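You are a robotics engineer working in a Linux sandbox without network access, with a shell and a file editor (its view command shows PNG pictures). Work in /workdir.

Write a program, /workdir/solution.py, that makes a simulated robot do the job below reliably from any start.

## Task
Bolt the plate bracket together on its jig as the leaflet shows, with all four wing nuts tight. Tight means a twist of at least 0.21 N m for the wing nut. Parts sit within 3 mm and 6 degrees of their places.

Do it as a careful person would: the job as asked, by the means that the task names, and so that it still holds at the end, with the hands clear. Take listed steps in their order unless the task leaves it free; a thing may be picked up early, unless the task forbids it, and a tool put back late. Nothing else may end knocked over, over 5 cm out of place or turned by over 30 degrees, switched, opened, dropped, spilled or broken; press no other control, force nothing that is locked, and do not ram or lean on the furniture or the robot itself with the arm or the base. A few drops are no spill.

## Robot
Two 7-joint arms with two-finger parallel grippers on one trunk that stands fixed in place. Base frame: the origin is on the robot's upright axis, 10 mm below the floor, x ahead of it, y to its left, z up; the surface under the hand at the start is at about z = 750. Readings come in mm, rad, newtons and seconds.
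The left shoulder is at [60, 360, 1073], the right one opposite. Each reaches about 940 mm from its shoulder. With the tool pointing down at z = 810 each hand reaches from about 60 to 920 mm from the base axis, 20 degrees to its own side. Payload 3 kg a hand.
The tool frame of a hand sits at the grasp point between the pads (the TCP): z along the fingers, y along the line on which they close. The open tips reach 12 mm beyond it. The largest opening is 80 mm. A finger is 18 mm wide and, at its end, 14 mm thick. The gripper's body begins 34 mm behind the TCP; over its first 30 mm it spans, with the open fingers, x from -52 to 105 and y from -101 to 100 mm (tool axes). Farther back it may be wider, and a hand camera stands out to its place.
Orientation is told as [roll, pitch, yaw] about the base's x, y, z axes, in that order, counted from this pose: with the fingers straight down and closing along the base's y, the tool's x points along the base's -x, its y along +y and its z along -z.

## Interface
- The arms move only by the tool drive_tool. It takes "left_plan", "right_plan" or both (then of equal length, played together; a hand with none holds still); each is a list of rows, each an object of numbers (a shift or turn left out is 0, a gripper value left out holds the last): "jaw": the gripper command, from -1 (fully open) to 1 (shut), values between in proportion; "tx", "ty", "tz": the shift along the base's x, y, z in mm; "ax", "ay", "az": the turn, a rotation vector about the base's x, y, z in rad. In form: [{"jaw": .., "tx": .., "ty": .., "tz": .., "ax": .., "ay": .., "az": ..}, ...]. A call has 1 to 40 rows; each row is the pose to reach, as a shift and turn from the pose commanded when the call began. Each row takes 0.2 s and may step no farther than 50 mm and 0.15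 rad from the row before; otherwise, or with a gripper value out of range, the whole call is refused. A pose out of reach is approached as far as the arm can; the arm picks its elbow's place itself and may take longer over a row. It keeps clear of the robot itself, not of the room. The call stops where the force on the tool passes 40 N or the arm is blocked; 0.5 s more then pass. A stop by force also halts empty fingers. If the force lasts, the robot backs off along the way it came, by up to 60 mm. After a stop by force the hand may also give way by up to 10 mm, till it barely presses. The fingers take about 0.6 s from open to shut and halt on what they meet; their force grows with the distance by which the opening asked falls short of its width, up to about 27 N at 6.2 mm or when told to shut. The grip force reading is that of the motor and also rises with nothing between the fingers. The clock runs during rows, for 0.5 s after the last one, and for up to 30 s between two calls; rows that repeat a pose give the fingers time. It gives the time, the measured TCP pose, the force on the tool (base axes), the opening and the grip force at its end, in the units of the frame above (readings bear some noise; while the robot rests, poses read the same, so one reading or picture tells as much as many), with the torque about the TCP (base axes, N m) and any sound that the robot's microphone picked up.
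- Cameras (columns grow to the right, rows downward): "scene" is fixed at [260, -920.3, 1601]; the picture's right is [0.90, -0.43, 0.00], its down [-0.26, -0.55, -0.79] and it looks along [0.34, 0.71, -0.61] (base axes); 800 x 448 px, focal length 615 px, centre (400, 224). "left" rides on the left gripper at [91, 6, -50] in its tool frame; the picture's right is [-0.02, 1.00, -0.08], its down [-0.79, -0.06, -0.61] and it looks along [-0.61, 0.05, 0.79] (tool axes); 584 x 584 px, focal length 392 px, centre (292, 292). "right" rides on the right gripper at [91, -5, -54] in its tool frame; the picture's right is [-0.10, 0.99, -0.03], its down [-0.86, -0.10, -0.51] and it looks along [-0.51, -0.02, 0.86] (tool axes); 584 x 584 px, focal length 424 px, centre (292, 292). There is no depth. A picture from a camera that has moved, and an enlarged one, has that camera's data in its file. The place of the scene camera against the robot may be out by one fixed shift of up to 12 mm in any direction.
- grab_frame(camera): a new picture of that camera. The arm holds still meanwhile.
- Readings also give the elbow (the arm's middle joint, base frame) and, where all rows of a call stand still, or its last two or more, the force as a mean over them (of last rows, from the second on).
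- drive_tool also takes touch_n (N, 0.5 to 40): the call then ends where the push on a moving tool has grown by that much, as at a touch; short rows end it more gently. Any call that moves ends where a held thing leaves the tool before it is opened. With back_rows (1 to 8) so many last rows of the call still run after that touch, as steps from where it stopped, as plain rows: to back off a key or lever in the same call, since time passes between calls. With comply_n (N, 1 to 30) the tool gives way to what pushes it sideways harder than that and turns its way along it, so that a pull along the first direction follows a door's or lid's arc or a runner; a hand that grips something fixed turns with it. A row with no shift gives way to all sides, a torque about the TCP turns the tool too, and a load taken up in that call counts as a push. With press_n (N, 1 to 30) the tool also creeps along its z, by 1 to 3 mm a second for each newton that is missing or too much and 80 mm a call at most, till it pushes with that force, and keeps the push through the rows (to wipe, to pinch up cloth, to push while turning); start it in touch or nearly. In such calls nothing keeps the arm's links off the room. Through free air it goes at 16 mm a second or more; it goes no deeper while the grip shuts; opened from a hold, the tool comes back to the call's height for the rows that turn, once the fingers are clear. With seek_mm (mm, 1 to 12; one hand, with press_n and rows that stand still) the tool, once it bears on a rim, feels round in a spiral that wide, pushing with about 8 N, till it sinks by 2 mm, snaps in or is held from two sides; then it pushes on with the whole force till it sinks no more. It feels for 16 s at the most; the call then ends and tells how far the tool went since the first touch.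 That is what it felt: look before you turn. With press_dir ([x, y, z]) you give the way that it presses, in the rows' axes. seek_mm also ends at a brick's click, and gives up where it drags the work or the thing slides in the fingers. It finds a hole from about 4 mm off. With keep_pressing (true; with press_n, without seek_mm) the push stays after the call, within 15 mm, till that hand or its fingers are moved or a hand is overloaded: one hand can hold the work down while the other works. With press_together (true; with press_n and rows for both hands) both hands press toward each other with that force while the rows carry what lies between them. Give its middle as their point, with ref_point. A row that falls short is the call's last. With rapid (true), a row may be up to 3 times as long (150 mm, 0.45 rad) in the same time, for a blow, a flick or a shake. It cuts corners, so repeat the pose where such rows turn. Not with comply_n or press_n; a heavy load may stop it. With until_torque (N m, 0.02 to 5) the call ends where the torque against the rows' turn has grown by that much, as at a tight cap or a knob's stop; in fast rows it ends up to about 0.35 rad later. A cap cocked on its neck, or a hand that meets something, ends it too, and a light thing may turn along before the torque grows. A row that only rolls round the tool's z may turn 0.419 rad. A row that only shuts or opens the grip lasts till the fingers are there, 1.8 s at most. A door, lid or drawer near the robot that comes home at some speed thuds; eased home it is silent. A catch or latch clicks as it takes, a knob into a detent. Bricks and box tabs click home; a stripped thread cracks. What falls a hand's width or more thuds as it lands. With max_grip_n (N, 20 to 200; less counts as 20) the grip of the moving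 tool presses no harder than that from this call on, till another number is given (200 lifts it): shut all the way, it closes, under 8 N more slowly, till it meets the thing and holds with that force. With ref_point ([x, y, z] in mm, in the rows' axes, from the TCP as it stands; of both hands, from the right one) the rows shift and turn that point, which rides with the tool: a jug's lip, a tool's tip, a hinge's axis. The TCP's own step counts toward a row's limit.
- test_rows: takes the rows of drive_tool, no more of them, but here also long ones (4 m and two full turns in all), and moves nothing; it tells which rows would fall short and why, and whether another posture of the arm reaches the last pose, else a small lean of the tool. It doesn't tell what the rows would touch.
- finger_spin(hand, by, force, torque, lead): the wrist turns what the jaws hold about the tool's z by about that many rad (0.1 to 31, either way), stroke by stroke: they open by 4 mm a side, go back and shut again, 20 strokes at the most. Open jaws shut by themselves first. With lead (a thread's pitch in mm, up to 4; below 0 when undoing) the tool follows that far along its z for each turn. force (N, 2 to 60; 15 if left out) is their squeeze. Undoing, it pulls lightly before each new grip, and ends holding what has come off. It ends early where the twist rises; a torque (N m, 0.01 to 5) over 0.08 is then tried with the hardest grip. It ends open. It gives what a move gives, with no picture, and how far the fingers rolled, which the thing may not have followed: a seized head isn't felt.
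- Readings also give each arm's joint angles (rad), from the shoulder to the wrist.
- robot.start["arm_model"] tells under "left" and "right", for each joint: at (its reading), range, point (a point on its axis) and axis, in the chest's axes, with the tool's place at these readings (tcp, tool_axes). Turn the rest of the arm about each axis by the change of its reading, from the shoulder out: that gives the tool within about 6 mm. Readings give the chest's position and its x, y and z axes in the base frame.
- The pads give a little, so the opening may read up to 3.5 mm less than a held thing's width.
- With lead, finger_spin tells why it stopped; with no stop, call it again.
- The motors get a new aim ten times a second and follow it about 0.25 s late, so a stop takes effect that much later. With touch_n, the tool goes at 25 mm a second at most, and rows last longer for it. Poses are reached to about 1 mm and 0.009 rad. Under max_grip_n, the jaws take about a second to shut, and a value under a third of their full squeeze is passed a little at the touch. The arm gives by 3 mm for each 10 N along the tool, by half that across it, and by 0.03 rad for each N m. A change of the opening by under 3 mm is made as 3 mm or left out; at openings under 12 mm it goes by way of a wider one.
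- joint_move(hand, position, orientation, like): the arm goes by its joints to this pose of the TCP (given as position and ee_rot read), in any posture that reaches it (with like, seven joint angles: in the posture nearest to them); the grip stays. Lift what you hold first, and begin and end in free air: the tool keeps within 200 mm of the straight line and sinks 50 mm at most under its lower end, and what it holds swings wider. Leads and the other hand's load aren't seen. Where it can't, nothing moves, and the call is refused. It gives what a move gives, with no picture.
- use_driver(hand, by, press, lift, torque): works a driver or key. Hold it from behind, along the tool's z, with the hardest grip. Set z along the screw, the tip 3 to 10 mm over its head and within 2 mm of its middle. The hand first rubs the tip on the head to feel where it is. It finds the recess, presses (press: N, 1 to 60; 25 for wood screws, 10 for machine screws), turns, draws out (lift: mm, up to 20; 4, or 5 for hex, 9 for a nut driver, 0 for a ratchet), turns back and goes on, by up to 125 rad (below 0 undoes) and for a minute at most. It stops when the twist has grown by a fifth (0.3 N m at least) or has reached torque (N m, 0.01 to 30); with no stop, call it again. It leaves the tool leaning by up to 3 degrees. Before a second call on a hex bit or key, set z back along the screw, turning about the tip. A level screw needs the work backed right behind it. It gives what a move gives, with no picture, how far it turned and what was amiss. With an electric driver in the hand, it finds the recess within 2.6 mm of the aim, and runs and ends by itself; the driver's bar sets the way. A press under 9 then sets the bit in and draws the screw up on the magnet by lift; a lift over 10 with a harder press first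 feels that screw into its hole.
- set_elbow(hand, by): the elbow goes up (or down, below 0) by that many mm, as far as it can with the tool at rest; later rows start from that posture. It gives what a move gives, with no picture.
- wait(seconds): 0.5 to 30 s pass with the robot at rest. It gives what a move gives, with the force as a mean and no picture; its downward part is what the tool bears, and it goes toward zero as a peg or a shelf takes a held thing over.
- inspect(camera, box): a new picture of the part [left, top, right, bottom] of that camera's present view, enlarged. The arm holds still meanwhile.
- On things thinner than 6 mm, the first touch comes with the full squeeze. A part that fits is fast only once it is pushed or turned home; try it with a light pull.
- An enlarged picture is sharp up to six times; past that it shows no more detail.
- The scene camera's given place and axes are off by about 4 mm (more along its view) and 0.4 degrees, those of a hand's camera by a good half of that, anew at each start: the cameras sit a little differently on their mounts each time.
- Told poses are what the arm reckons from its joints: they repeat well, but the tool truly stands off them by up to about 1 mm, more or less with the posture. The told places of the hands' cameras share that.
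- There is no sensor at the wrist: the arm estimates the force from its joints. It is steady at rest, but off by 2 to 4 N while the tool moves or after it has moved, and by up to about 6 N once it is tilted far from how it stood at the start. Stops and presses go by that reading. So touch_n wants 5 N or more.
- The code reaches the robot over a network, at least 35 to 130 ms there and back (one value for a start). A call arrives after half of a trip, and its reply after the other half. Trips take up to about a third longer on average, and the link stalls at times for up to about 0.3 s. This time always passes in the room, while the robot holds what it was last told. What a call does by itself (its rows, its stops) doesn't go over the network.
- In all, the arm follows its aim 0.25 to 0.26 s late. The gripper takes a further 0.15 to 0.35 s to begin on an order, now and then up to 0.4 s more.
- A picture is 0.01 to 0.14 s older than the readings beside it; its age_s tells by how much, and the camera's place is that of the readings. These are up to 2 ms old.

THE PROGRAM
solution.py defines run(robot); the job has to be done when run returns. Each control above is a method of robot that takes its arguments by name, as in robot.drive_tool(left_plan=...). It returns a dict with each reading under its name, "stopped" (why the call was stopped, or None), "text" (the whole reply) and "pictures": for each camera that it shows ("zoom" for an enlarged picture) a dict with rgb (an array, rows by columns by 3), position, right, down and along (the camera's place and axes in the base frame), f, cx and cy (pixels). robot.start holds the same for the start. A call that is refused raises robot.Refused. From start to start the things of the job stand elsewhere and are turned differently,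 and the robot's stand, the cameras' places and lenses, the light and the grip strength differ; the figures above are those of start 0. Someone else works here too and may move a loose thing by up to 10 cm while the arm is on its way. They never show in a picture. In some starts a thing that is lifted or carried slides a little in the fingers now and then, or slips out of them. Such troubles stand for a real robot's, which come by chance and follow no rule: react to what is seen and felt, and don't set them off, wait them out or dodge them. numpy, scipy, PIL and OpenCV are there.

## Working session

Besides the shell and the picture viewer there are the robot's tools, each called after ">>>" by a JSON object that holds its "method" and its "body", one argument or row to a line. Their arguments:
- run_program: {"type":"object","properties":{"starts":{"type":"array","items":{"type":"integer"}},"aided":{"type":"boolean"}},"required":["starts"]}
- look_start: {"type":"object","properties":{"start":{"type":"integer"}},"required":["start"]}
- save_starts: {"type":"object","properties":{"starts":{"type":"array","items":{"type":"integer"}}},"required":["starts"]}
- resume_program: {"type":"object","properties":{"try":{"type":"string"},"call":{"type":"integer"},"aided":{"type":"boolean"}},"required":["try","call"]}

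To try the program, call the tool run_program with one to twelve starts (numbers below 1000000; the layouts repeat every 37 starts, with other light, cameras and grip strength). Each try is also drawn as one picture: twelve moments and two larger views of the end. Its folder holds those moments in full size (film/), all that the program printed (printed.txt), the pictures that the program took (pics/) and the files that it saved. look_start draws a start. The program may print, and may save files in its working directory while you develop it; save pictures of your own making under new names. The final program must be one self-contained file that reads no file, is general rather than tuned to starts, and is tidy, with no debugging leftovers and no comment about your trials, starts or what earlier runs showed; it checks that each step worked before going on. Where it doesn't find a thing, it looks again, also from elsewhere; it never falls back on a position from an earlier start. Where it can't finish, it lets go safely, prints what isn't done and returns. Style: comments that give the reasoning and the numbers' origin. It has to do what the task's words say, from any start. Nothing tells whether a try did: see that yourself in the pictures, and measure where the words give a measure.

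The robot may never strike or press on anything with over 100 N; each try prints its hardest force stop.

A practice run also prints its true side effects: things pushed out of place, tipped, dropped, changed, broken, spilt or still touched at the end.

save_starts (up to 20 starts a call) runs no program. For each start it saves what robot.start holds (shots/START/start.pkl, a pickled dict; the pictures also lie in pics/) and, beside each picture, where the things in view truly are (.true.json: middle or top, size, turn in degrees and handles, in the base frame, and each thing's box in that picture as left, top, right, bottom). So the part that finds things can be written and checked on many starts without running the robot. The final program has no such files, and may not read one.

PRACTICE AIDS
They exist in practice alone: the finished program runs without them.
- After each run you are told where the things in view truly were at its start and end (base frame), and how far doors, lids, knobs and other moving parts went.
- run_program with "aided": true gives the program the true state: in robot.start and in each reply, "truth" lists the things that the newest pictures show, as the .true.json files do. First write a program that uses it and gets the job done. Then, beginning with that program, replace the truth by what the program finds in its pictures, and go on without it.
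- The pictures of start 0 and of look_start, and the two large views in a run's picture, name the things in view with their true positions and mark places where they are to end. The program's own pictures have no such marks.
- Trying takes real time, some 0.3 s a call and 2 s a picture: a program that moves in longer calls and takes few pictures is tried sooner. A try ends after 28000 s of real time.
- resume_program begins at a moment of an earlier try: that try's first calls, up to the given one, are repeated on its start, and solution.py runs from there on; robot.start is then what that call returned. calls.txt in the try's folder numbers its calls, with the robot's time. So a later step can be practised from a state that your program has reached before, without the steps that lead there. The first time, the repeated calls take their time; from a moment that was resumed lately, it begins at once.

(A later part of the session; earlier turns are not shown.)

```bash
cd /workdir && cat src/f_bench.py src/g_plan.py
```

```text
# ---------------------------------------------------------------------------
# What lies where on the bench.
# ---------------------------------------------------------------------------

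SEEN = 0.55  # a part that is there has about 0.8 of its edges borne out; clutter gives up to 0.45


class Relief:
    """The height of the topmost thing over each square mm of the table."""

    SIZE = (1400, 2000)
    CORNER = np.array([0, -900])

    def __init__(self, table, things):
        self.heights = np.full(self.SIZE, table, np.float32)
        self.widened = {0: self.heights}
        for shape, pose in things:
            for solid, (normals, offsets) in zip(shape.solids, shape.planes):
                outline = apply(pose, np.vstack(solid))[:, :2] - self.CORNER
                low = np.floor(outline.min(0)).astype(int)
                mask = np.zeros(np.ceil(outline.max(0)).astype(int) - low + 1, np.uint8)
                cv2.fillConvexPoly(mask, cv2.convexHull(np.round(outline - low)[:, ::-1].astype(np.int32)), 1)
                cells = np.argwhere(mask) + low
                normals = normals @ pose[:3, :3].T
                upper = normals[:, 2] > 0.2
                normals, offsets = normals[upper], offsets[upper] + normals[upper] @ pose[:3, 3]
                tops = ((offsets - (cells + self.CORNER) @ normals[:, :2].T) / normals[:, 2]).min(1)
                cells = tuple(np.clip(cells, 0, np.array(self.SIZE) - 1).T)
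                self.heights[cells] = np.maximum(self.heights[cells], tops)

    def under(self, points, margin=0):
        """The greatest height within the margin (mm) of each point."""
        if margin not in self.widened:
            disc = cv2.getStructuringElement(cv2.MORPH_ELLIPSE, (2 * margin + 1,) * 2)
            self.widened[margin] = cv2.dilate(self.heights, disc)
        cells = (np.asarray(points)[..., :2] - self.CORNER + 0.5).astype(int)
        return self.widened[margin].take(cells @ (self.SIZE[1], 1), mode="clip")

    def clearance(self, points, margin):
        return np.min(points[:, 2] - self.under(points, margin))


class Bench:
    def __init__(self, board, leaflet_pose):
        self.board, self.level = board, board[2, 3]
        self.fixtures = [(JIG, board), (LEAFLET, leaflet_pose)] + [
            (shape, board @ pose) for shape, poses in ((PEG, PEGS), (WOOD_RING, WOOD_RINGS), (REST, RESTS))
            for pose in poses]
        self.loose, self.fitted = [], []
        self.bare = self.relief()

    def things(self, without=None):
        return self.fixtures + [(part.shape, part.pose) for part in self.loose + self.fitted if part is not without]

    def relief(self, without=None):
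        return Relief(self.level + TABLE, [(BOARD, self.board)] + self.things(without))

    def missing(self, kinds):
        return [kind for kind in kinds if sum(part.kind is kind for part in self.loose + self.fitted) < kind.count]

    def settle(self, part, pose):
        """Note a part's measured pose: either end up if both are alike, and on what bears it."""
        if part.kind not in (BOLT, NUT) and pose[2, 2] < 0:
            pose = pose @ about(part.shape.middle, turn(np.pi, 0, 0))
        gap = self.bare.clearance(apply(pose, part.shape.points), 0)
        part.pose = shift(0, 0, -gap) @ pose if abs(gap) < 2 else pose

    def add(self, part):
        """Note a newly seen part, unless a known one fills its place."""
        if all(other.shape.distance(apply(inverse(other.pose), [part.middle]))[0] > 3
               for other in self.loose + self.fitted):
            self.settle(part, part.pose)
            self.loose.append(part)

    def clues(self, view):
        """Places where the view has edges of no known thing that run in more than one
        direction (shadows of long things run in one), the most marked first."""
        known = np.zeros(view.rgb.shape[:2], np.uint8)
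        for shape, pose in self.things() + view.screens:
            view.fill(known, shape, pose)
        edges = view.strong_edges & (cv2.dilate(known, np.ones((11, 11), np.uint8)) == 0)
        on_table = apply(inverse(self.board), view.on_level(np.argwhere(edges)[:, ::-1], self.level + TABLE))
        edges[edges] = on_table[:, 0] > TABLE_EDGE + 3
        scale = 1 / view.pixel_size(view.on_level(np.array(edges.shape) / 2, self.level))
        angle = view.edge_pixels[1]
        total, cosine, sine = (cv2.GaussianBlur((edges * weight).astype(np.float32), (0, 0), 7 * scale) * scale
                               for weight in (1, np.cos(2 * angle), np.sin(2 * angle)))
        crossing = total - np.hypot(cosine, sine)  # mm of edge for each square mm; a part has 0.06 or more
        places = []
        while crossing.max() > 0.025:
            pixel = cv2.minMaxLoc(crossing)[3]
            cv2.circle(crossing, pixel, int(17 * scale), 0, -1)
            places.append(view.on_level(pixel, self.level + 8))
        return places

    def identify(self, view, place, kinds):
        """The small part that best explains the edges at a place, if any does."""
        heights = self.relief().under(place + grid(15, 5))
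        levels, counts = np.unique(np.round(heights - self.level), return_counts=True)
        pixel, found = view.project(place), []
        for kind in kinds:
            guesses = []
            for level, rest in itertools.product(self.level + levels[np.argsort(-counts)[:2]], kind.rests):
                spot = view.on_level(pixel, level + apply(rest, kind.shape.middle)[2])
                guesses.append(shift(spot[0], spot[1], level) @ rest)
            pose, support = search([view], kind.shape, guesses, grid(13, 1), (3, 3, 1, 0.1, 0.1, 0.2))
            if len(levels) > 1 and support > 0.33:
                pose, support = tumble([view], kind.shape, pose, (3, 3, 1, 0.2, 0.2, 0.2))
            # The label is as wide as a spacer, but a spacer has no print on it.
            if support > SEEN and not (kind is SPACER and view.stray_share(kind.shape, pose) > 0.3):
                found.append(Part(kind, pose, support))
        return max(found, default=None,  # a washer's edges are a part of a spacer's: weigh by their length
                   key=lambda part: (part.support - 0.4) * len(part.shape.edges(part.pose, view.eye)[0]) ** 0.5)

    def identify_sheet(self, view, place):
        """The best plate or liner within 200 mm of a place that isn't known yet, if any."""
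        shifts = grid(200, 4)
        for other in self.loose + self.fitted:
            if other.kind in SHEETS:
                shifts = shifts[other.shape.distance(apply(inverse(other.pose), place + shifts) * (1, 1, 0)) > 20]
        guesses = [shift(place[0], place[1], self.level + REST_TOP) @ turn(0, 0, yaw * DEG)
                   for yaw in range(0, 180, 3)]
        doubt = (5, 5, 2, 0.03, 0.03, 0.1)
        pose, _ = search([view], PLATE.shape, guesses, shifts, doubt, 2.5)
        kind = PLATE if fit([view], SLOTS, pose, (1, 1, 1, 0.01, 0.01, 0.01))[1] > 0.4 else LINER
        part = Part(kind, *fit([view], kind.shape, shift(0, 0, PLATE.height - kind.height) @ pose, doubt))
        return part if part.support > SEEN else None


# ---------------------------------------------------------------------------
# Choosing how to take a part and where to put it. Costs are 0 for what is
# easy and grow by about 1 with each thing that is close to failing.
# ---------------------------------------------------------------------------

FIT, STAND, SHIFT = "fit", "stand up", "shift"
PLAY = 4.0  # between each open finger and the part
Pinch = collections.namedtuple("Pinch", "ends bite leans uses")
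Grip = collections.namedtuple("Grip", "cost arm tool width opening uses")
Move = collections.namedtuple("Move", "cost part grip use")


def pinches(part):
    """The ways to take a part: the two points that the pads meet, how far past them the
    fingertips should reach, the leans (degrees) about that line, and what it is good for."""
    kind, pose = part.kind, part.pose
    wide = (0, 6, -6, 13, -13, 22, -22, 32, -32)

    def across(z, width, direction):
        return apply(pose, (0, 0, z)) + np.outer((-0.5, 0.5), width * direction)

    if kind in SHEETS:
        return [Pinch(across(kind.height / 2, 56, pose[:3, 0]) + along * pose[:3, 1],
                      7 if kind is PLATE else 4, wide[:5], uses)
                for along, uses in ((0, (FIT, SHIFT)), (25, (SHIFT,)), (-25, (SHIFT,)))]
    if kind is NUT:
        tips = across(11.8, 32.2, pose[:3, 0])
        if part.upright:
            return [Pinch(tips, 7, (0,), (FIT, SHIFT)), Pinch(tips, 7, wide[1:], (SHIFT,)),
                    Pinch(across(5, 13, pose[:3, 1]), 4, wide, (SHIFT,))]
        return [Pinch(tips, 14, (0, -5), (STAND,)), Pinch(across(8.2, 16.5, pose[:3, 2]), 6, wide, (SHIFT,))]
    if part.upright:
        z, width, bite = {BOLT: (32, 6, 7), SPACER: (10, 18, 6), WASHER: (0.8, 18, 3)}[kind]
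        return [Pinch(across(z, width, yaw[:3, 0]), bite, wide, (FIT, SHIFT)) for yaw in YAWS[:12]]
    side = unit(np.cross(pose[:3, 2], UP))
    if kind is BOLT:
        return [Pinch(across(28, 6, side), 6, (-24, -28, -32), (STAND,))] + [
            Pinch(across(z, 6, side), 5, wide, (SHIFT,)) for z in (18, 30)]
    return [Pinch(across(8, 18, side), 7, wide, (STAND, SHIFT)), Pinch(across(8, 16, pose[:3, 2]), 5, wide, (SHIFT,))]


def crowding(relief, tool, fingers):
    """The cost of how near the hand comes to other things."""
    gap = relief.clearance(apply(tool, BODY_SKIN), 6)
    if gap < 2:
        return np.inf
    return np.interp(gap, (2, 10), (1, 0)) + 0.4 * sum(relief.clearance(fingers, margin) < -1 for margin in (3, 6))


def within_reach(arm, tool):
    """The cost of a pose and the pose, leaned outward by the few degrees that the pads
    forgive if the arm can't take it otherwise."""
    for lean in range(8):
        axis = np.cross(unit((tool[:3, 3] - arm.shoulder) * (1, 1, 0)), UP)
        pose = about(tool[:3, 3], turn(axis * lean * DEG)) @ tool if lean else tool
        strain = arm.strain(pose)
        if np.isfinite(strain) or not 760 < np.linalg.norm((tool[:3, 3] - arm.shoulder)[:2]) < 960:
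            break
    return strain + 0.5 * lean, pose


def grips(part, arms, relief):
    """The grips in which the arms can take a part, the best first."""
    found = []
    for pinch, flip, play in itertools.product(pinches(part), (1, -1), (PLAY, PLAY / 2)):
        line = flip * (pinch.ends[1] - pinch.ends[0])
        width = np.linalg.norm(line[:2])
        if abs(line[2]) > 0.7 * width:  # steeper than friction holds
            continue
        opening = max(14, round(width + 2 * play))  # smaller openings can't be set directly
        sweep = np.vstack([finger_skin(round(width)), finger_skin(opening)])
        for lean in pinch.leans:
            # On a leaning pad the low corner reaches deepest; what is stood up sticks out foot first.
            aside = 4 if lean < -15 else -4 if lean > 15 or pinch.uses == (STAND,) else 0
            tool = (shift(pinch.ends.mean(0)) @ turn(0, 0, heading(line) - np.pi / 2) @ turn(0, lean * DEG, 0)
                    @ DOWN @ shift(0 if part.upright else -aside, 0, pinch.bite - FINGERTIP))
            # The fingertips may just touch what the part lies on.
            tool[2, 3] += max(0, -0.8 - relief.clearance(apply(tool, sweep), round(play / 2)))
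            ends = apply(inverse(tool), pinch.ends)
            bite = min(FINGERTIP - ends[:, 2].max(), PAD - np.abs(ends[:, 0]).max())
            if bite < 0.7:
                continue
            cost = (crowding(relief, tool, apply(tool, sweep)) + np.interp(bite, (0.7, 3), (1.5, 0))
                    + (PLAY - play) / 2 + (abs(lean) / 20 if part.upright or STAND not in pinch.uses else 0)
                    + sum(np.linalg.norm(tool - failed) < 3 and tool[:3, 0] @ failed[:3, 0] > 0.9
                          for failed in part.failed_grips))
            for arm in arms:
                strain, pose = within_reach(arm, tool)
                if np.isfinite(cost + strain):
                    found.append(Grip(cost + strain, arm, pose, width, opening, pinch.uses))
    return sorted(found, key=lambda grip: grip.cost)


class Planner:
    """Plans for one part, whose seat is a pose in the board's frame."""

    def __init__(self, bench, arms, part, seat):
        self.bench, self.arms, self.part, self.seat = bench, arms, part, seat
        self.relief = bench.relief(without=part)

    def spots(self):
        """Free places to set the part down, with costs, for an arm that can then fit it."""
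        board, kind = self.bench.board, self.part.kind
        goal = apply(board, self.seat[:3, 3])
        fitter = min(self.arms, key=lambda arm: np.linalg.norm(goal - arm.shoulder))
        if kind is WASHER:  # on a rest its rim stands free for the fingers
            points, radii = [apply(board @ rest, (x, 0, REST_TOP)) for rest in RESTS for x in (-10, 10)], (12, 30)
        elif kind in SHEETS:
            points, radii = apply(board, grid(380, 20) * (1, 1, 0)), (20, 100)
        else:
            points, radii = apply(board, grid(380, 20)), (22, 44)
        free = self.relief.heights < points[0][2] + 0.5
        if kind is not WASHER:
            free &= self.relief.heights > self.bench.level - 0.5
        room = cv2.distanceTransform(free.astype(np.uint8), cv2.DIST_L2, 3)
        spots = []
        for point in points:
            radius = room[tuple((point[:2] - Relief.CORNER).astype(int))]
            cost = np.interp(radius, radii, (2, 0), left=np.inf) + within_reach(fitter, fitter.posed(point))[0]
            if np.isfinite(cost):
                spots.append((cost + np.linalg.norm(point - (goal + self.part.middle) / 2) / 500, point))
        return sorted(spots, key=lambda spot: spot[0])

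    def fittings(self, hold):
        """Poses of the tool that bring the part onto its seat."""
        yaws = YAWS if self.part.kind is NUT else YAWS[::24 // self.part.kind.fold]
        return [(0, self.bench.board @ self.seat @ yaw @ inverse(hold)) for yaw in yaws]

    def set_downs(self, arm, tool, hold, use):
        """Poses of the tool that set the part down: level as it was taken, or tipped about
        the fingers' line toward upright. The hand's body stops that tipping near 55 degrees;
        the part falls the rest of the way by itself, if it is well short of the angle at
        which it would topple back: 47 degrees for a nut or spacer, 18 for a bolt."""
        kind = self.part.kind
        tips = [(0, np.eye(4))]
        if use == STAND:
            axis = (tool @ hold)[:3, 2] * np.sign(hold[0, 2])
            whole = np.arctan2(np.cross(axis, UP) @ tool[:3, 1], axis[2])
            most = (9 if kind is BOLT else 38) * DEG
            tips = [(3 * share ** 3, turn(tool[:3, 1] * (whole - share * most))) for share in np.linspace(0.4, 1, 7)]
        options = []
        for extra, tip in tips:
            for yaw in YAWS[::2]:
                pose = kind.resting(yaw @ tip @ tool @ hold)
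                # Lying with its foot away from the robot, a part is easiest to stand up.
                askew = 0 if use == STAND or self.part.upright else 1 + pose[0, 2]
                options.append((extra + askew, pose @ inverse(hold)))
        spots = [(cost, point) for cost, point in self.spots if np.linalg.norm((point - arm.shoulder)[:2]) < 810][:60]
        return ((cost + extra, shift(point + 0.5 * UP) @ pose) for (cost, point), (extra, pose)
                in sorted(itertools.product(spots, options), key=lambda pair: pair[0][0] + pair[1][0]))

    def release(self, grip, hold, use, bound=np.inf):
        """The cost and the tool's pose of the best place to let go, if it costs less than the bound."""
        if use == STAND and self.part.kind is not SPACER and hold[0, 2] < 0:
            return np.inf, None  # that would tip the camera into the board
        if use == FIT and self.seat[1, 3] not in grip.arm.stations and len(grip.arm.stations) < len(STATIONS):
            return np.inf, None
        sweep = np.vstack([finger_skin(round(grip.width)), finger_skin(round(grip.width + 2 * PLAY))])
        best = np.inf, None
        for cost, tool in self.fittings(hold) if use == FIT else self.set_downs(grip.arm, grip.tool, hold, use):
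            if cost > min(bound, best[0]) - 0.1:
                break
            strain, tool = within_reach(grip.arm, tool) if use == FIT else (grip.arm.strain(tool), tool)
            if cost + strain >= min(bound, best[0]):
                continue
            fall = max(0, 0.5 - self.relief.clearance(apply(tool, sweep), 1))
            if fall > 5:
                continue
            tool = shift(0, 0, fall) @ tool
            swing = abs(grip.arm.attitude(tool)[1] - grip.arm.attitude(grip.tool)[1])
            cost += strain + fall / 5 + swing / 20 + crowding(self.relief, tool, apply(tool, sweep))
            if cost < min(bound, best[0]):
                best = cost, tool
        return best

    def move(self, arms):
        """The best next move with the part: the one that gets on with the job, unless
        setting it down at a better place first makes that much easier."""
        part, best = self.part, Move(np.inf, self.part, None, None)
        options = grips(part, arms, self.relief)
        for use, detour in ((FIT if part.upright else STAND, 0), (SHIFT, 20 if part.staged else 3)):
            for grip in options:
                if use in grip.uses and detour + grip.cost < best.cost - 0.3:
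                    hold = inverse(grip.tool) @ part.pose
                    cost = detour + grip.cost + self.release(grip, hold, use, best.cost - detour - grip.cost)[0]
                    if cost < best.cost:
                        best = Move(cost, part, grip, use)
        return best
```

```bash
cd /workdir && cat src/h_look.py src/i_job.py src/zdebug.py
```

```text
# ---------------------------------------------------------------------------
# Moving about and looking. One arm works while the other waits aside.
# ---------------------------------------------------------------------------

CRUISE = 70.0  # over the board: just above the finished bracket, so that nothing can fall far


class Setback(Exception):
    """A step went wrong; it may work after another look."""


class Lookout:
    def __init__(self, robot):
        self.arms = [Arm(robot, "left"), Arm(robot, "right")]
        self.out = set(self.arms)  # the arms that aren't parked
        self.rounds = 0
        # Until the jig is found, only the table's height is known (the task gives it to 10 mm).
        self.bench = Bench(shift(700, 0, 765), shift(1000, 0, 765))

    def aloft(self, arm, pose):
        """The pose, raised till the hand and its load clear all parts and the leaflet."""
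        points = apply(pose, arm.outline())
        lift = max(0, self.bench.level + CRUISE - points[:, 2].min(), 5 - self.bench.bare.clearance(points, 10))
        return shift(0, 0, lift) @ pose

    def travel(self, arm, goal, opening=None):
        """Go to above a pose, turning the way that keeps the wrist within its range."""
        for other in self.out - {arm}:
            self.park(other)
        self.out.add(arm)
        self.cruise(arm, goal, opening)

    def cruise(self, arm, goal, opening=None):
        start, end = (np.r_[self.aloft(arm, pose)[:3, 3], np.append(*arm.attitude(pose))] for pose in (arm.aim, goal))
        way = end - start
        swing = np.linalg.norm(way[3:] + (0, 0, 0, arm.bearing(end[:3]) - arm.bearing(start[:3])))
        path = [self.aloft(arm, arm.posed(step[:3], step[3:6], step[6]))
                for step in np.linspace(start, end, int(2 + max(np.linalg.norm(way[:3]) / 40, swing / 0.125)))]
        stopped = arm.drive(path, opening, rest=2)
        if stopped:
            raise Setback(f"the {arm.side} arm was stopped on its way: {stopped}")
        if np.abs(arm.error(path[-1]) / AIM_STEP).max() > 6:
            arm.aim = arm.pose
            raise Setback(f"the {arm.side} arm fell short of a pose")

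    def park(self, arm):
        x, y, _ = arm.shoulder
        self.cruise(arm, arm.posed(np.array([x + 380, 1.6 * y, self.bench.level + 220])))
        self.out.discard(arm)

    def viewpoints(self, arm, point, depth, leans=(0, 15, 30), angles=(15, 30, 42)):
        """Poses of the tool, with costs, whose camera sees a point that lies the depth
        beyond the TCP. The tool leans outward; the angles are those of the line of sight."""
        eye, found = arm.mount[:3, 3], []
        for lean, roll, angle in itertools.product(leans, YAWS[::2], angles):
            pose = (shift(point) @ turn(0, 0, arm.bearing(point)) @ turn(0, -lean * DEG, 0) @ roll @ DOWN
                    @ shift((depth - eye[2]) * np.tan(angle * DEG) - eye[0], 0, -depth))
            cost = arm.strain(pose) + abs(lean) / 50
            if np.isfinite(cost) and self.aloft(arm, pose)[2, 3] < pose[2, 3] + 1:
                found.append((cost, pose))
        return found

    def go_to_see(self, arm, points, depth, earlier=(), part=None, **limits):
        """Go where the camera has the points in free sight, from another side than in earlier views."""
        middle = np.mean(points, 0)
        things = [(shape, inverse(pose)) for shape, pose in self.bench.things(without=part)
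                  if np.linalg.norm(apply(pose, shape.middle) - middle) < shape.radius + 50]
        things.append((BOARD, inverse(self.bench.board)))

        def drawback(option):
            cost, pose = option
            eye = apply(pose, arm.mount[:3, 3])
            sight = unit(eye - middle)
            hidden = np.any([shape.hides(apply(back, points), apply(back, eye)) for shape, back in things], 0)
            apart = min([np.arccos(min(1, sight @ unit(view.eye - middle))) for view in earlier], default=np.pi)
            return (cost + arm.effort(pose) / 4 + 6 * hidden.mean() + np.interp(sight[2], (0.5, 0.8), (2, 0))
                    + np.interp(apart / DEG, (0, 25, 40), (6, 1, 0)))

        options = self.viewpoints(arm, middle, depth, **limits) or self.viewpoints(arm, middle, 2 * depth, **limits)
        if not options:
            raise Setback(f"the {arm.side} camera can't be brought to see a place")
        self.travel(arm, min(options, key=drawback)[1], None if arm.load else 70)

    def measure(self, arm, shape, guess, doubt, part=None):
        """A thing's pose from two close views, or None if it isn't within 8 mm of the guess."""
        views, good = [], []
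        while len(good) < 2:
            if len(views) == len(good) + 2:
                return None
            points = apply(guess, (shape.corners[::4] + shape.middle) / 2) + 2 * UP
            self.go_to_see(arm, points, 95 + shape.radius, views, part)
            view = arm.look(apply(guess, shape.corners), 14)
            views.append(view)
            # One view leaves the distance open: the second is searched along that line of sight.
            shifts = (np.outer(np.arange(-25, 25, 0.5), unit(good[0].eye - points.mean(0))) if good else grid(8, 0.8))
            guesses = [about(apply(guess, shape.middle), turn(0, 0, share * doubt[5])) @ guess for share in (0, -1, 1)]
            pose, support = search([view], shape, guesses, shifts, np.multiply(doubt, (1, 1, 0.3, 1, 1, 1)))
            if part and not part.upright and support > 0.3:
                pose, support = tumble([view], shape, pose, np.multiply(doubt, (1, 1, 0.3, 1, 1, 1)))
            if support > SEEN:
                guess = pose
                good.append(view)
        pose, support = fit(good, shape, guess, doubt)
        return pose if support > SEEN else None

    def locate(self, arm, part):
        """Measure where a loose part lies. If it is gone, it is struck off the list."""
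        lean = 0.03 if part.upright else 0.2
        doubt = (3, 3, 3, lean, lean, 0.03 if part.kind in SHEETS else 0.2)
        pose = self.measure(arm, part.shape, part.pose, doubt, part)
        if pose is None:
            self.bench.loose.remove(part)
            raise Setback(f"no {part.kind.name} is where one was seen")
        self.bench.settle(part, pose)
        part.support = 1.0

    def calibrate(self, arm, shape, guess):
        """Correct the camera's mount by six views of a landmark; gives the middle of its top."""
        point = apply(guess, shape.middle)
        options = [pose for cost, pose in self.viewpoints(arm, point, 120, (-25, -10, 5, 20, 35)) if cost < 1.4]

        def difference(one, other):  # leans count most: only they show the error along the tool
            return (np.linalg.norm(one[:3, 0] - other[:3, 0]) + 2.5 * np.linalg.norm(one[:3, 2] - other[:3, 2])
                    + np.linalg.norm(apply(inverse(one), point) - apply(inverse(other), point)) / 200)

        chosen = sorted(options, key=arm.effort)[:1]
        while 0 < len(chosen) < 6:
            chosen.append(max(options, key=lambda pose: min(difference(pose, other) for other in chosen)))
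        views, sightings = [], []
        for pose in sorted(chosen, key=lambda pose: arm.attitude(pose)[1]):
            self.travel(arm, pose, 70)
            view = arm.look(point, 34)
            pose, support = search([view], shape, [guess], grid(20, 0.8), (5, 5, 2, 0.001, 0.001, 0.03))
            if support > SEEN:
                views.append(view)
                sightings.append(pose)
        if len(views) < 4:
            raise Setback(f"the {arm.side} camera didn't find its landmark")
        correction, point, misses = calibrate(views, shape, sightings)
        if np.median(np.abs(misses)) > 0.3:
            raise Setback(f"the {arm.side} camera's views of its landmark disagree")
        arm.correction = arm.correction @ correction
        return point

    def find_jig(self, arm):
        """The board's rough pose, looked for all over the table and from several places."""
        doubt = (8, 8, 4, 0.002, 0.002, 0.1)
        for x, y in ((540, 150), (540, -50), (540, 350), (440, 150), (680, 150)):
            self.travel(arm, shift(x, y, self.bench.level + 320) @ DOWN, 80)
            view = arm.look((x + 200, y, self.bench.level), 1000)
            guesses = [shift(x + 180, y, z) @ turn(0, 0, yaw * DEG) for yaw in range(-16, 17, 2) for z in (742, 756)]
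            pose, support = search([view], JIG, guesses, grid(260, 4), doubt, 3, 6)
            if support > 0.65:
                return pose
        raise Setback("the jig wasn't found")

    def find_bench(self):
        """Find the board and the leaflet, calibrate both cameras and measure the sockets."""
        left, right = self.arms
        board = self.find_jig(left)
        self.bench = Bench(board, board @ shift(110, 0, TABLE))  # the leaflet at its nearest: at the board's edge
        socket = shift(0, min(STATIONS, key=lambda y: np.linalg.norm(apply(board, (0, y, 0)) - left.shoulder)), 0)
        board[:3, 3] += self.calibrate(left, SOCKET, board @ socket) - apply(board @ socket, SOCKET_TOP * UP)
        for y in (0, 100, -60):
            self.travel(left, board @ shift(-140, y, 330) @ turn(0, -8 * DEG, 0) @ DOWN, 80)
            view = left.look(apply(board, (150, 0, 0)), 1000)
            board, _ = fit([view], JIG, board, (2, 2, 0.05, 1e-5, 1e-5, 0.1), 3)
            guesses = [board @ shift(200, 0, TABLE) @ turn(0, 0, yaw * DEG) for yaw in np.arange(-30, 30, 1.5)]
            pose, support = search([view], LEAFLET, guesses, grid(150, 3), (8, 8, 1, 0.002, 0.002, 0.1), 3)
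            self.bench = Bench(board, pose if support > SEEN else board @ shift(110, 0, TABLE))
            if support > SEEN:
                break
        self.measure_sockets(left)
        self.survey(SHEETS, apply(board, (0, 250, 0)))
        self.calibrate(right, WOOD_RING, board @ WOOD_RINGS[-1])
        self.measure_sockets(right)

    def measure_sockets(self, arm):
        """Each arm misjudges its pose by up to 1 mm, so each measures the sockets that it can reach."""
        for y in STATIONS:
            guess = self.bench.board @ shift(0, y, 0)
            distances = {other: np.linalg.norm((guess[:3, 3] - other.shoulder)[:2]) for other in self.arms}
            if arm.side == "left" or distances[arm] <= max(790, min(distances.values())):
                arm.stations[y] = self.measure(arm, SOCKET, guess, (3, 3, 1, 1e-5, 1e-5, 0.003))
                if arm.stations[y] is None:
                    raise Setback("a socket wasn't found")

    def survey(self, kinds, near):
        """Look over the board and the table round it, tile by tile outward from a point,
        till no part of these kinds is missing. Each survey looks from another side."""
        self.rounds += 1
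        bench, small = self.bench, kinds is SMALL_PARTS
        half = 75 if small else 150
        middles = ([(x, y, 0) for x in (-190, -45, 100) for y in np.arange(-504, 505, 144)] if small
                   else [(-70, y, 0) for y in (250, 0, -250)])
        middles.sort(key=lambda middle: np.linalg.norm(apply(bench.board, middle) - near) + 500 * (abs(middle[1]) > 400))
        examined = []
        for middle in middles:
            if not bench.missing(kinds):
                return
            tile = apply(bench.board, middle + grid(half, half))
            arm = min(self.arms, key=lambda arm: np.linalg.norm(tile[4] - arm.shoulder) - 150 * (arm in self.out))
            aside = tile[4] + (turn(0, 0, 2.4 * (self.rounds - 1)) @ (150, 0, 250, 0))[:3]
            try:
                self.go_to_see(arm, tile + 30 * UP, 240 if small else 340, [Eye(aside)], angles=(24,))
            except Setback:
                continue
            view = arm.look(tile, 15 if small else 50)
            if small:
                self.examine(arm, view, examined)
            else:
                while bench.missing(kinds) and (part := bench.identify_sheet(view, tile[4])):
                    bench.loose.append(part)

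    def examine(self, arm, view, examined):
        """Note the washers on the pegs, and enlarge each other place that may hold a part."""
        bench = self.bench
        for peg in PEGS if bench.missing([WASHER]) else ():
            guess = bench.board @ peg @ shift(0, 0, PEG_TOP)
            if view.shows(apply(guess, WASHER.shape.corners)).all():
                part = Part(WASHER, *search([view], WASHER.shape, [guess], grid(4, 1), (3, 3, 0.5, 0.01, 0.01, 0.01)))
                if part.support > SEEN:
                    bench.add(part)
        for place in bench.clues(view):
            pixel = view.project(place)
            taken = [view.project(part.middle) for part in bench.loose] + [view.project(old) for old in examined]
            if all(np.linalg.norm(pixel - other) * view.pixel_size(place) > 10 for other in taken):
                examined.append(place)
                kinds = [kind for kind in SMALL_PARTS if sum(part.kind is kind for part in bench.fitted) < kind.count]
                if part := bench.identify(arm.look(place, 38), place, kinds):
                    bench.add(part)
Eye = collections.namedtuple("Eye", "eye")


# ---------------------------------------------------------------------------
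# Handling the parts.
# ---------------------------------------------------------------------------

TOUCH = 8.0  # N; the force estimate drifts by up to 4 N in a move


class Fitter(Lookout):
    def lower(self, arm, pose, guarded=14.0):
        """Go down to a pose, feeling for a touch on the last part. Gives by how much it fell short."""
        above = shift(0, 0, guarded) @ pose
        if arm.aim[2, 3] > above[2, 3] + 1 and (stopped := arm.drive([above], stride=25)):
            raise Setback(f"the {arm.side} arm was stopped on its way down: {stopped}")
        arm.drive([pose], stride=5, touch_n=TOUCH)
        return arm.pose[2, 3] - pose[2, 3]

    def rise(self, arm):
        """Straight up, slowly while the fingers are beside other things."""
        top = self.aloft(arm, arm.aim)
        steps = [shift(0, 0, lift) @ arm.aim for lift in (3, 9, 20) if arm.aim[2, 3] + lift < top[2, 3]]
        if stopped := arm.drive(steps + [top], stride=25, rest=1):
            raise Setback(f"the {arm.side} arm was stopped on its way up: {stopped}")

    def pick(self, part, grip):
        arm, name = grip.arm, part.kind.name
        self.travel(arm, grip.tool, grip.opening)
        # Someone may have moved the part while the arm was on its way.
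        view = arm.look(apply(part.pose, part.shape.corners), 10)
        pose, support = fit([view], part.shape, part.pose, (1, 1, 1, 0.02, 0.02, 0.02))
        if support < 0.4 or np.linalg.norm(apply(pose, part.shape.middle) - part.middle) > 2:
            part.failed_grips.append(grip.tool)
            raise Setback(f"the {name} isn't as it was seen")
        if self.lower(arm, grip.tool) > 2.5:
            part.failed_grips.append(grip.tool)
            raise Setback(f"the fingers met something on their way to the {name}")
        arm.drive([arm.aim], 0, rest=2)
        hold = inverse(arm.pose) @ part.pose
        if not -4 < arm.width - grip.width < 1.5:  # the pads give by up to 3.5 mm
            part.failed_grips.append(grip.tool)
            arm.set_opening(grip.opening)
            raise Setback(f"the fingers didn't take the {name} as planned")
        hold[1, 3] -= apply(hold, part.shape.middle)[1]  # the fingers have centred it
        arm.load, arm.hold = part, hold
        self.rise(arm)

    def check_hold(self, arm, grip, also=()):
        """See how the part sits in the fingers, where it may have slid. Gives the picture."""
        part = arm.load
        if arm.width < grip.width - 4.5:
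            raise Setback(f"the {part.kind.name} has slipped")
        guess = arm.pose @ arm.hold
        view = arm.look(np.vstack([apply(guess, part.shape.corners), *also]), 7)
        # In the tool's frame: the pads leave a part free to slide along them and to swing between them.
        inner = view.seen_from(arm.pose)
        hold, support = fit([inner], part.shape, arm.hold, (0.4, 0.4, 0.6, 0.02, 0.05, 0.1))
        if support < 0.7:
            guesses = [about((0, 0, 6), turn(0, angle, 0)) @ arm.hold for angle in np.linspace(-0.4, 0.4, 17)]
            other = search([inner], part.shape, guesses, grid(7, 0.7, (0, 2)), (2, 0.4, 2, 0.05, 0.1, 0.2), 0.7, 8)
            if other[1] > support + 0.05:
                hold, support = other
        if support < 0.45:
            raise Setback(f"the {part.kind.name} isn't seen in the fingers")
        arm.hold = hold
        return view

    def let_go(self, arm, grip):
        part = arm.load
        part.pose = arm.pose @ arm.hold
        arm.set_opening(max(16, grip.width + 2 * PLAY))
        arm.load = None
        self.rise(arm)

    def set_down(self, planner, grip, use):
        arm, part = grip.arm, planner.part
        for step in range(2):  # plan again once it is known how the part sits in the fingers
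            tool = planner.release(grip, arm.hold, use)[1]
            if tool is None:
                raise Setback(f"there is no room to set the {part.kind.name} down")
            if step == 0 or np.abs(arm.error(self.aloft(arm, tool)) / AIM_STEP).max() > 5:
                self.travel(arm, tool)
            if step == 0:
                self.check_hold(arm, grip)
        self.lower(arm, tool)
        self.let_go(arm, grip)
        self.find_again(arm, part)
        part.staged, part.failed_grips = True, []

    def find_again(self, arm, part):
        """See how a part has come to rest that was just let go."""
        if part.kind not in SHEETS:
            self.bench.loose.remove(part)
            seen = self.bench.identify(arm.look(part.middle, 38), part.middle, [part.kind])
            if not seen:
                raise Setback(f"the {part.kind.name} isn't where it was let go")
            self.bench.settle(part, seen.pose)
            self.bench.loose.append(part)

    def seat_for(self, arm, seat):
        """A seat's pose as this arm reckons it: on a socket, or on the line through all four."""
        y, z = seat[1:3, 3]
        if y in STATIONS:
            return arm.stations[y] @ shift(0, 0, z)
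        slope, middle = np.polyfit(list(arm.stations), [pose[:3, 3] for pose in arm.stations.values()], 1)
        return shift(middle + z * UP) @ turn(0, 0, heading(slope) - np.pi / 2)

    def line_up(self, planner, grip):
        """Bring the part just over the socket or the bolts. Gives the tool's pose for
        letting go, and how far above that the part enters."""
        arm, kind = grip.arm, planner.part.kind
        tool = planner.release(grip, arm.hold, FIT)[1]
        if tool is None:
            raise Setback(f"the {kind.name} can't be fitted as it is held")
        seat = self.seat_for(arm, planner.seat)
        planned = inverse(self.bench.board @ planner.seat) @ tool @ arm.hold
        entry = (SOCKET_TOP if kind is BOLT else SOCKET_FLOOR + BOLT_LENGTH) - planner.seat[2, 3] - planned[2, 3]
        self.travel(arm, tool)
        if kind is BOLT and (stopped := arm.drive([shift(0, 0, entry + 14) @ tool], stride=25, rest=2)):
            raise Setback(f"the {arm.side} arm was stopped over the socket: {stopped}")
        if kind in SHEETS:
            self.check_hold(arm, grip)
        else:
            # In one picture of both, the camera's errors cancel.
            shape, foot = (SOCKET, 0) if kind is BOLT else (BOLT_TIP, SOCKET_FLOOR)
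            guess = seat @ shift(0, 0, foot - planner.seat[2, 3])
            view = self.check_hold(arm, grip, [apply(guess, shape.corners)])
            view.screens.append((kind.shape, arm.pose @ arm.hold))
            pose, support = search([view], shape, [guess], grid(2, 0.4), (0.7, 0.7, 0.3, 1e-3, 1e-3, 1e-3), 0.5)
            if support > 0.45:
                seat = shift(pose[:3, 3] - guess[:3, 3]) @ seat
        tool = within_reach(arm, seat @ planned @ inverse(arm.hold))[1]
        tool[:3, 3] += (seat @ planned)[:3, 3] - (tool @ arm.hold)[:3, 3]
        if not np.isfinite(arm.strain(tool) + crowding(planner.relief, tool, tool[None, :3, 3])):
            raise Setback(f"the {kind.name} can't be fitted as it is held")
        if stopped := arm.settle_at(shift(0, 0, entry + 2.5) @ tool):
            raise Setback(f"the {arm.side} arm was stopped over the jig: {stopped}")
        return tool, entry

    def fit(self, planner, grip):
        arm, part = grip.arm, planner.part
        tool, entry = self.line_up(planner, grip)
        if part.kind is NUT:
            self.screw(arm, grip, tool, entry)
        else:
            # A bolt's head on the socket's rim yields only a few newtons before it is at depth: aim lower.
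            deeper = 1.5 if part.kind is BOLT else 0
            short = self.lower(arm, shift(0, 0, -deeper) @ tool, entry + 10) - deeper
            if short > 1.5:
                arm.drive([arm.aim], rest=2, press_n=6, seek_mm=2.5)
                arm.aim = arm.pose
                if arm.pose[2, 3] - tool[2, 3] > 1.5 and self.lower(arm, placed(tool, np.r_[arm.pose[:2, 3], tool[2, 3]]), entry + 10) > 2:
                    raise Setback(f"the {part.kind.name} didn't go down onto its seat")
            self.let_go(arm, grip)
        self.confirm(arm, part, self.seat_for(arm, planner.seat))

    def confirm(self, arm, part, seat):
        """See that the part lies on its seat, and count it as fitted."""
        seat = seat @ turn(0, 0, heading((inverse(seat) @ part.pose)[:3, 0]))
        view = arm.look(apply(seat, part.shape.corners), 10)
        view.screens += [(other.shape, other.pose) for other in self.bench.fitted if other.kind is BOLT]
        pose, support = fit([view], part.shape, seat, (0.5, 0.5, 3, 0.05, 0.05, 0.05), 3)
        if support < 0.45 or np.linalg.norm((pose - seat)[:3, 3]) > 2 or tilt(pose) > 4 * DEG:
            raise Setback(f"the {part.kind.name} isn't seen on its seat")
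        part.pose = seat
        self.bench.loose.remove(part)
        self.bench.fitted.append(part)

    def screw(self, arm, grip, tool, entry):
        raise SystemExit

    def choose(self, kind, seat):
        """The part to move next, and the arm for it: the easiest of its kind, or else one in its way."""
        bench = self.bench
        parts = [part for part in bench.loose if part.kind is kind]
        if kind in SHEETS:
            parts.sort(key=lambda part: np.linalg.norm(part.middle - bench.board[:3, 3]))
        moves = []
        for part in sorted(parts, key=lambda part: not part.staged):
            moves.append(Planner(bench, self.arms, part, seat).move(self.arms))
            if moves[-1].grip and (part.staged or kind in SHEETS):
                return moves[-1]
        move = min(moves, key=lambda move: move.cost + 3 * (move.part.support < 0.65), default=None)
        if move is None or move.grip is None:
            raise Setback(f"no {kind.name} can be taken")
        return move

    def recover(self, move):
        """After a setback: empty the hand and find the parts that have gone astray."""
        for arm in self.arms:
            if arm.load and arm.width < 1:
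                self.bench.loose.remove(arm.load)
                arm.load.pose, arm.load = arm.pose @ arm.hold, None
            if arm in self.out:
                self.rise(arm)
            if arm.load:
                self.travel(arm, move.grip.tool)
                self.lower(arm, shift(0, 0, 1) @ move.grip.tool, 40)
                self.let_go(arm, move.grip)

    def install(self, kind, seat):
        """Get one part onto its seat, by way of as many set-downs as it takes."""
        near = apply(self.bench.board, (-60, -400, 0))
        setbacks = 0
        while setbacks < 10:
            move = None
            try:
                for kinds in (SHEETS, SMALL_PARTS):
                    if self.bench.missing(kinds):
                        self.survey(kinds, near)
                move = self.choose(kind, seat)
                self.locate(move.grip.arm, move.part)
                planner = Planner(self.bench, self.arms, move.part, seat)
                move = planner.move([move.grip.arm])
                if move.grip is None:
                    raise Setback(f"the {kind.name} can't be taken as it lies")
                self.pick(move.part, move.grip)
                if move.use == FIT:
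                    return self.fit(planner, move.grip)
                self.set_down(planner, move.grip, move.use)
                setbacks += 0.5
            except Setback as setback:
                print(f"Trying again: {setback}.")
                setbacks += 1
                self.recover(move)
                near = move.part.middle if move else near
        raise Setback(f"no {kind.name} could be fitted")


def steps():
    """The leaflet's steps: each part's kind and its seat in the board's frame."""
    for y in STATIONS:
        yield BOLT, shift(0, y, SOCKET_FLOOR)
    z = SOCKET_TOP
    for kind in (PLATE, LINER, SPACER, PLATE, WASHER, NUT):
        for y in (0,) if kind in SHEETS else STATIONS:
            yield kind, shift(0, y, z)
        z += kind.height


def run(robot):
    fitter = Fitter(robot)
    fitter.find_bench()
    for kind, seat in steps():
        fitter.install(kind, seat)cat: src/zdebug.py: No such file or directory
```

```bash
cd /workdir && cat zdebug.py dev.py mont.py; nproc; free -g
```

```text
# ---- development aids (not part of the final program) ----
import pickle, time, traceback, builtins, base64, zlib
np.set_printoptions(suppress=True, linewidth=220, precision=2)
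class D: job=None; depth=0; n=0; calls=0; t0=time.time(); sim=0; log=None; last=None; views=[]; stop=None; state=None
def log(*a):
    if D.log is None: D.log=open('log.txt','w')
    builtins.print('%4d %6.1f'%(D.calls,D.sim),'  '*D.depth,*a,file=D.log,flush=True)
def print(*a):
    log('!!',*a);builtins.print('[%d]'%D.calls,*a)
def bd(p):
    q=inverse(D.job.bench.board)@p
    return '%s t%.1f y%.1f'%(q[:3,3],tilt(q)/DEG,heading(q[:,0])/DEG)
def tl(arm,p):
    l,r=arm.attitude(p);return '%s %s lean%.0f roll%.0f'%(arm.side[0].upper(),apply(inverse(D.job.bench.board),p[:3,3]),np.linalg.norm(l)/DEG,r/DEG)
def dbg(v,items,name=''):
    im=v.rgb.copy()
    for sh,pose in items:
        P,s,o=v.edge_offsets(sh,pose,0.3)
        for p,k in zip(v.project(P),o):
            cv2.circle(im,(int((p[0]-.5)*16),int((p[1]-.5)*16)),28,(0,255,0) if abs(k)<max(.22,.9*v.pixel_size(pose[:3,3])) else (255,0,0),-1,cv2.LINE_AA,4)
    cv2.putText(im,f'{v.call} {name}',(5,28),0,1,(255,0,255),2);cv2.imwrite(f'd{v.call:04d}.jpg',im[...,::-1])
class Spy:
    def __init__(s,r): s.r=r;s.start=r.start;s.Refused=r.Refused
    def __getattr__(s,n):
        def f(**k):
            D.calls+=1;r=getattr(s.r,n)(**k);D.sim=r.get('time_s',D.sim)
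            opts={a:b for a,b in k.items() if not a.endswith('_plan')}
            if n!='inspect' and (opts or r['stopped']):
                side=k.get('hand') or ('left' if 'left_plan' in k else 'right')
                log('.',n,opts,'F',r.get(side+'_wrist_force'),'T',r.get(side+'_torque'),'w',r.get(side+'_width'),'at',apply(inverse(D.job.bench.board),r.get(side+'_position',[0,0,0])),[l for l in r['text'].split('\n') if not l.startswith(('left_','right_','chest','time_s'))])
            return r
        return f
def spy(cls,name,after=None,before=None):
    f=getattr(cls,name)
    def g(*a,**k):
        if before: log(name,before(*a,**k))
        D.depth+=1;t=time.process_time()
        try: r=f(*a,**k)
        finally: D.depth-=1
        if after:
            s=after(r,*a,**k)
            if s is not None: log(name,'->',s,'(%.1fs)'%(time.process_time()-t))
        return r
    setattr(cls,name,g)
_fit=fit
def fit(views,shape,guess,doubt,reach=2.0):
    r=_fit(views,shape,guess,doubt,reach)
    for v in views:
        if hasattr(v,'fits') and (len(views)>1 or r[1]>v.fits.get(id(shape),(0,0,-1))[2]): v.fits[id(shape)]=(shape,v.base@inverse(v.pose)@r[0],r[1])
    return r
def flush(keep=0):
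    while len(D.views)>keep:
        v=D.views.pop(0);F=sorted(v.fits.values(),key=lambda e:-e[2]);v.screens=v.screens[:2]
        dbg(v,[e[:2] for k,e in enumerate(F) if k==0 or e[2]>.5],' '.join('%.2f'%e[2] for e in F))
        POSES[v.call]=(v.focal,v.centre,v.pose,[p for s,p in v.screens],[e[1] for e in F])
POSES={}
def _look(v,*a):
    v.call=D.calls;v.fits={};v.base=v.pose;D.views.append(v);flush(5)
def sup(): return [round(e[2],2) for e in D.views[-1].fits.values()]
def mv(m): return 'none' if m.grip is None else '%s %s at %s cost %.2f grip %.2f %s'%(m.use,m.part.kind.name,bd(m.part.pose),m.cost,m.grip.cost,tl(m.grip.arm,m.grip.tool))
def _hold(s,arm,*a): D.hold=arm.hold;return 'w %.1f'%arm.width
spy(Arm,'look',_look)
spy(Arm,'settle_at',lambda r,a,p:'%s %s'%(a.error(p)[:3],a.error(p)[3:]/DEG))
spy(Bench,'identify',lambda r,b,v,p,k:'%s %s %s'%(apply(inverse(b.board),p),r and r.kind.name+' '+bd(r.pose),sup()))
spy(Bench,'identify_sheet',lambda r,*a:r and '%s %s %.2f'%(r.kind.name,bd(r.pose),r.support))
spy(Planner,'move',lambda r,*a:mv(r))
spy(Lookout,'measure',lambda r,s,arm,*a,**k:'%s %s %s'%(arm.side,None if r is None else bd(r),sup()))
spy(Lookout,'calibrate',lambda r,s,arm,*a:'%s %s %s'%(r,arm.correction[:3,3],rotvec(arm.correction)*1000))
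spy(Lookout,'survey',lambda r,s,*a:[k.name for k in s.bench.missing(SHEETS+SMALL_PARTS)],lambda *a:'')
spy(Fitter,'pick',lambda r,s,p,g:'w %.1f hold %s'%(g.arm.width,g.arm.hold[:3,3]),lambda s,p,g:'')
spy(Fitter,'check_hold',lambda r,s,arm,*a:'%s %s %s'%(apply(arm.hold,arm.load.shape.middle)-apply(D.hold,arm.load.shape.middle),rotvec(arm.hold@inverse(D.hold))/DEG,sup()),_hold)
spy(Fitter,'lower',lambda r,s,arm,p,*a:'%.2f %s'%(r,tl(arm,p)))
spy(Fitter,'line_up',lambda r,s,pl,g:'part at '+bd(g.arm.pose@g.arm.hold))
spy(Fitter,'confirm',lambda r,s,arm,part,seat:'%s %s'%([bd(e[1]) for e in D.views[-1].fits.values()],sup()))
KINDS={k.name:k for k in SHEETS+SMALL_PARTS}
def snapshot(j):
    b=j.bench;P=lambda L:[(p.kind.name,p.pose,p.support,p.staged) for p in L]
    return dict(board=b.board,leaflet=b.fixtures[1][1],loose=P(b.loose),fitted=P(b.fitted),arms=[(a.correction,a.stations,a.aim,a.mount,a in j.out) for a in j.arms])
def restore(j,s):
    j.bench=Bench(s['board'],s['leaflet'])
    for key in ('loose','fitted'):
        for n,pose,su,st in s[key]:
            p=Part(KINDS[n],pose,su);p.staged=st;getattr(j.bench,key).append(p)
    j.out=set()
    for a,e in zip(j.arms,s['arms']):
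        a.correction,a.stations,a.aim,a.mount,o=e
        if o: j.out.add(a)
STATES={}
def _choose(j,kind,seat,*a):
    STATES[D.calls]=snapshot(j)
    if D.stop and D.stop(j,kind,seat): raise SystemExit
    return '%s %s'%(kind.name,seat[1:3,3])
spy(Fitter,'choose',None,_choose)
spy(Fitter,'__init__',lambda r,j,*a:setattr(D,'job',j))
_run=run;_steps=steps
def run(robot):
    global steps
    if D.state:
        s=pickle.loads(zlib.decompress(base64.b64decode(D.state)));D.calls=s['call']
        Fitter.find_bench=lambda j:restore(j,s)
        steps=lambda:list(_steps())[len(s['fitted']):]
    try: _run(Spy(robot))
    except SystemExit: pass
    except Exception: print(traceback.format_exc()[-700:])
    flush();pickle.dump((STATES,POSES),open('states.pkl','wb'))
    print('fitted',len(D.job.bench.fitted),'real %.0f'%(time.time()-D.t0))
from scipy.spatial import cKDTree
import glob,pickle,sys,json,time
exec(''.join(open(f).read() for f in sorted(glob.glob('/workdir/src/[a-y]_*.py'))))
from mont import mont
np.set_printoptions(suppress=True,linewidth=200,precision=3)
def draw(v,items,im=None):
    im=v.rgb.copy() if im is None else im
    for sh,pose in items:
        P,s,o=v.edge_offsets(sh,pose,0.3)
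        for p,k in zip(v.project(P),o):
            cv2.circle(im,(int((p[0]-.5)*16),int((p[1]-.5)*16)),20,(0,255,0) if abs(k)<max(.22,.9*v.pixel_size(pose[:3,3])) else (255,0,0),-1,cv2.LINE_AA,4)
    return im
def plan_view(v,c,half,s=15,grid=5,frame=np.eye(4)):
    g=(np.arange(2*half*s)+.5)/s-half
    X,Y=np.meshgrid(g,-g)
    im=sample(v.rgb,v.project(apply(shift(c)@frame,np.stack([X,Y,0*X],-1))))
    ov=im.copy()
    if grid:
      for k in range(-(half//grid)*grid,half+1,grid):
        i=int((k+half)*s);cv2.line(ov,(i,0),(i,9999),(255,0,0));cv2.line(ov,(0,i),(9999,i),(255,0,0))
      im=cv2.addWeighted(im,.7,ov,.3,0)
      for k in range(-(half//grid)*grid,half+1,grid):
        i=int((k+half)*s);cv2.putText(im,str(k),(i,10),0,.35,(255,255,0));cv2.putText(im,str(-k),(0,i),0,.35,(255,255,0))
    return im
def fitdims(views,make,x,pose,doubt,its=4,reach=0.5):
    x=np.array(x,float)
    pose,s=fit(views,make(x),pose,doubt,2.0)
    for it in range(its):
        sh=make(x);pose,s=fit(views,sh,pose,doubt,0.8)
        A=[];B=[]
        alts=[make(x+0.002*e) for e in np.eye(len(x))]
        for v in views:
            P,S,O=edge_equations(v,sh,pose,reach)
            Pl=apply(inverse(pose),P)
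            cols=[np.sum(((al.points[cKDTree(al.points).query(Pl)[1]]-Pl)@pose[:3,:3].T).clip(-.004,.004)*S,1)/0.002 for al in alts]
            A.append(np.c_[S,np.cross(P-pose[:3,3],S),np.array(cols).T]);B.append(O)
        A=np.vstack(A);B=np.concatenate(B)
        d=np.linalg.solve(A.T@A+np.diag(1/np.r_[doubt,np.ones(len(x))]**2),A.T@B)
        x+=d[6:];pose=shift(d[:3])@about(pose[:3,3],turn(d[3:6]))@pose
    return x,pose,s
def mkview(t):
    v=View.__new__(View);v.rgb,v.focal,v.centre,v.pose,f=t;v.screens=[(FINGER,p) for p in f];return v
def load(n,run='010'):
    B,VS=pickle.load(open(f'runs/{run}_start{n}/V.pkl','rb'));return B,{k:mkview(t) for k,t in VS.items()}
import sys
from PIL import Image
def mont(files,out,cols=2,size=None):
    ims=[Image.open(f).convert('RGB') if isinstance(f,str) else Image.fromarray(f) for f in files]
    if size: ims=[i.resize((int(i.width*size/max(i.size)),int(i.height*size/max(i.size))),Image.LANCZOS) for i in ims]
    w=max(i.width for i in ims);h=max(i.height for i in ims)
    rows=(len(ims)+cols-1)//cols
    M=Image.new('RGB',(w*cols,h*rows))
    for k,i in enumerate(ims): M.paste(i,((k%cols)*w,(k//cols)*h))
    M.save(out)
if __name__=='__main__':
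    mont(sys.argv[4:],sys.argv[1],int(sys.argv[2]),int(sys.argv[3]))
2
               total        used        free      shared  buff/cache   available
Mem:               3           0           3           0           0           3
Swap:              0           0           0
```

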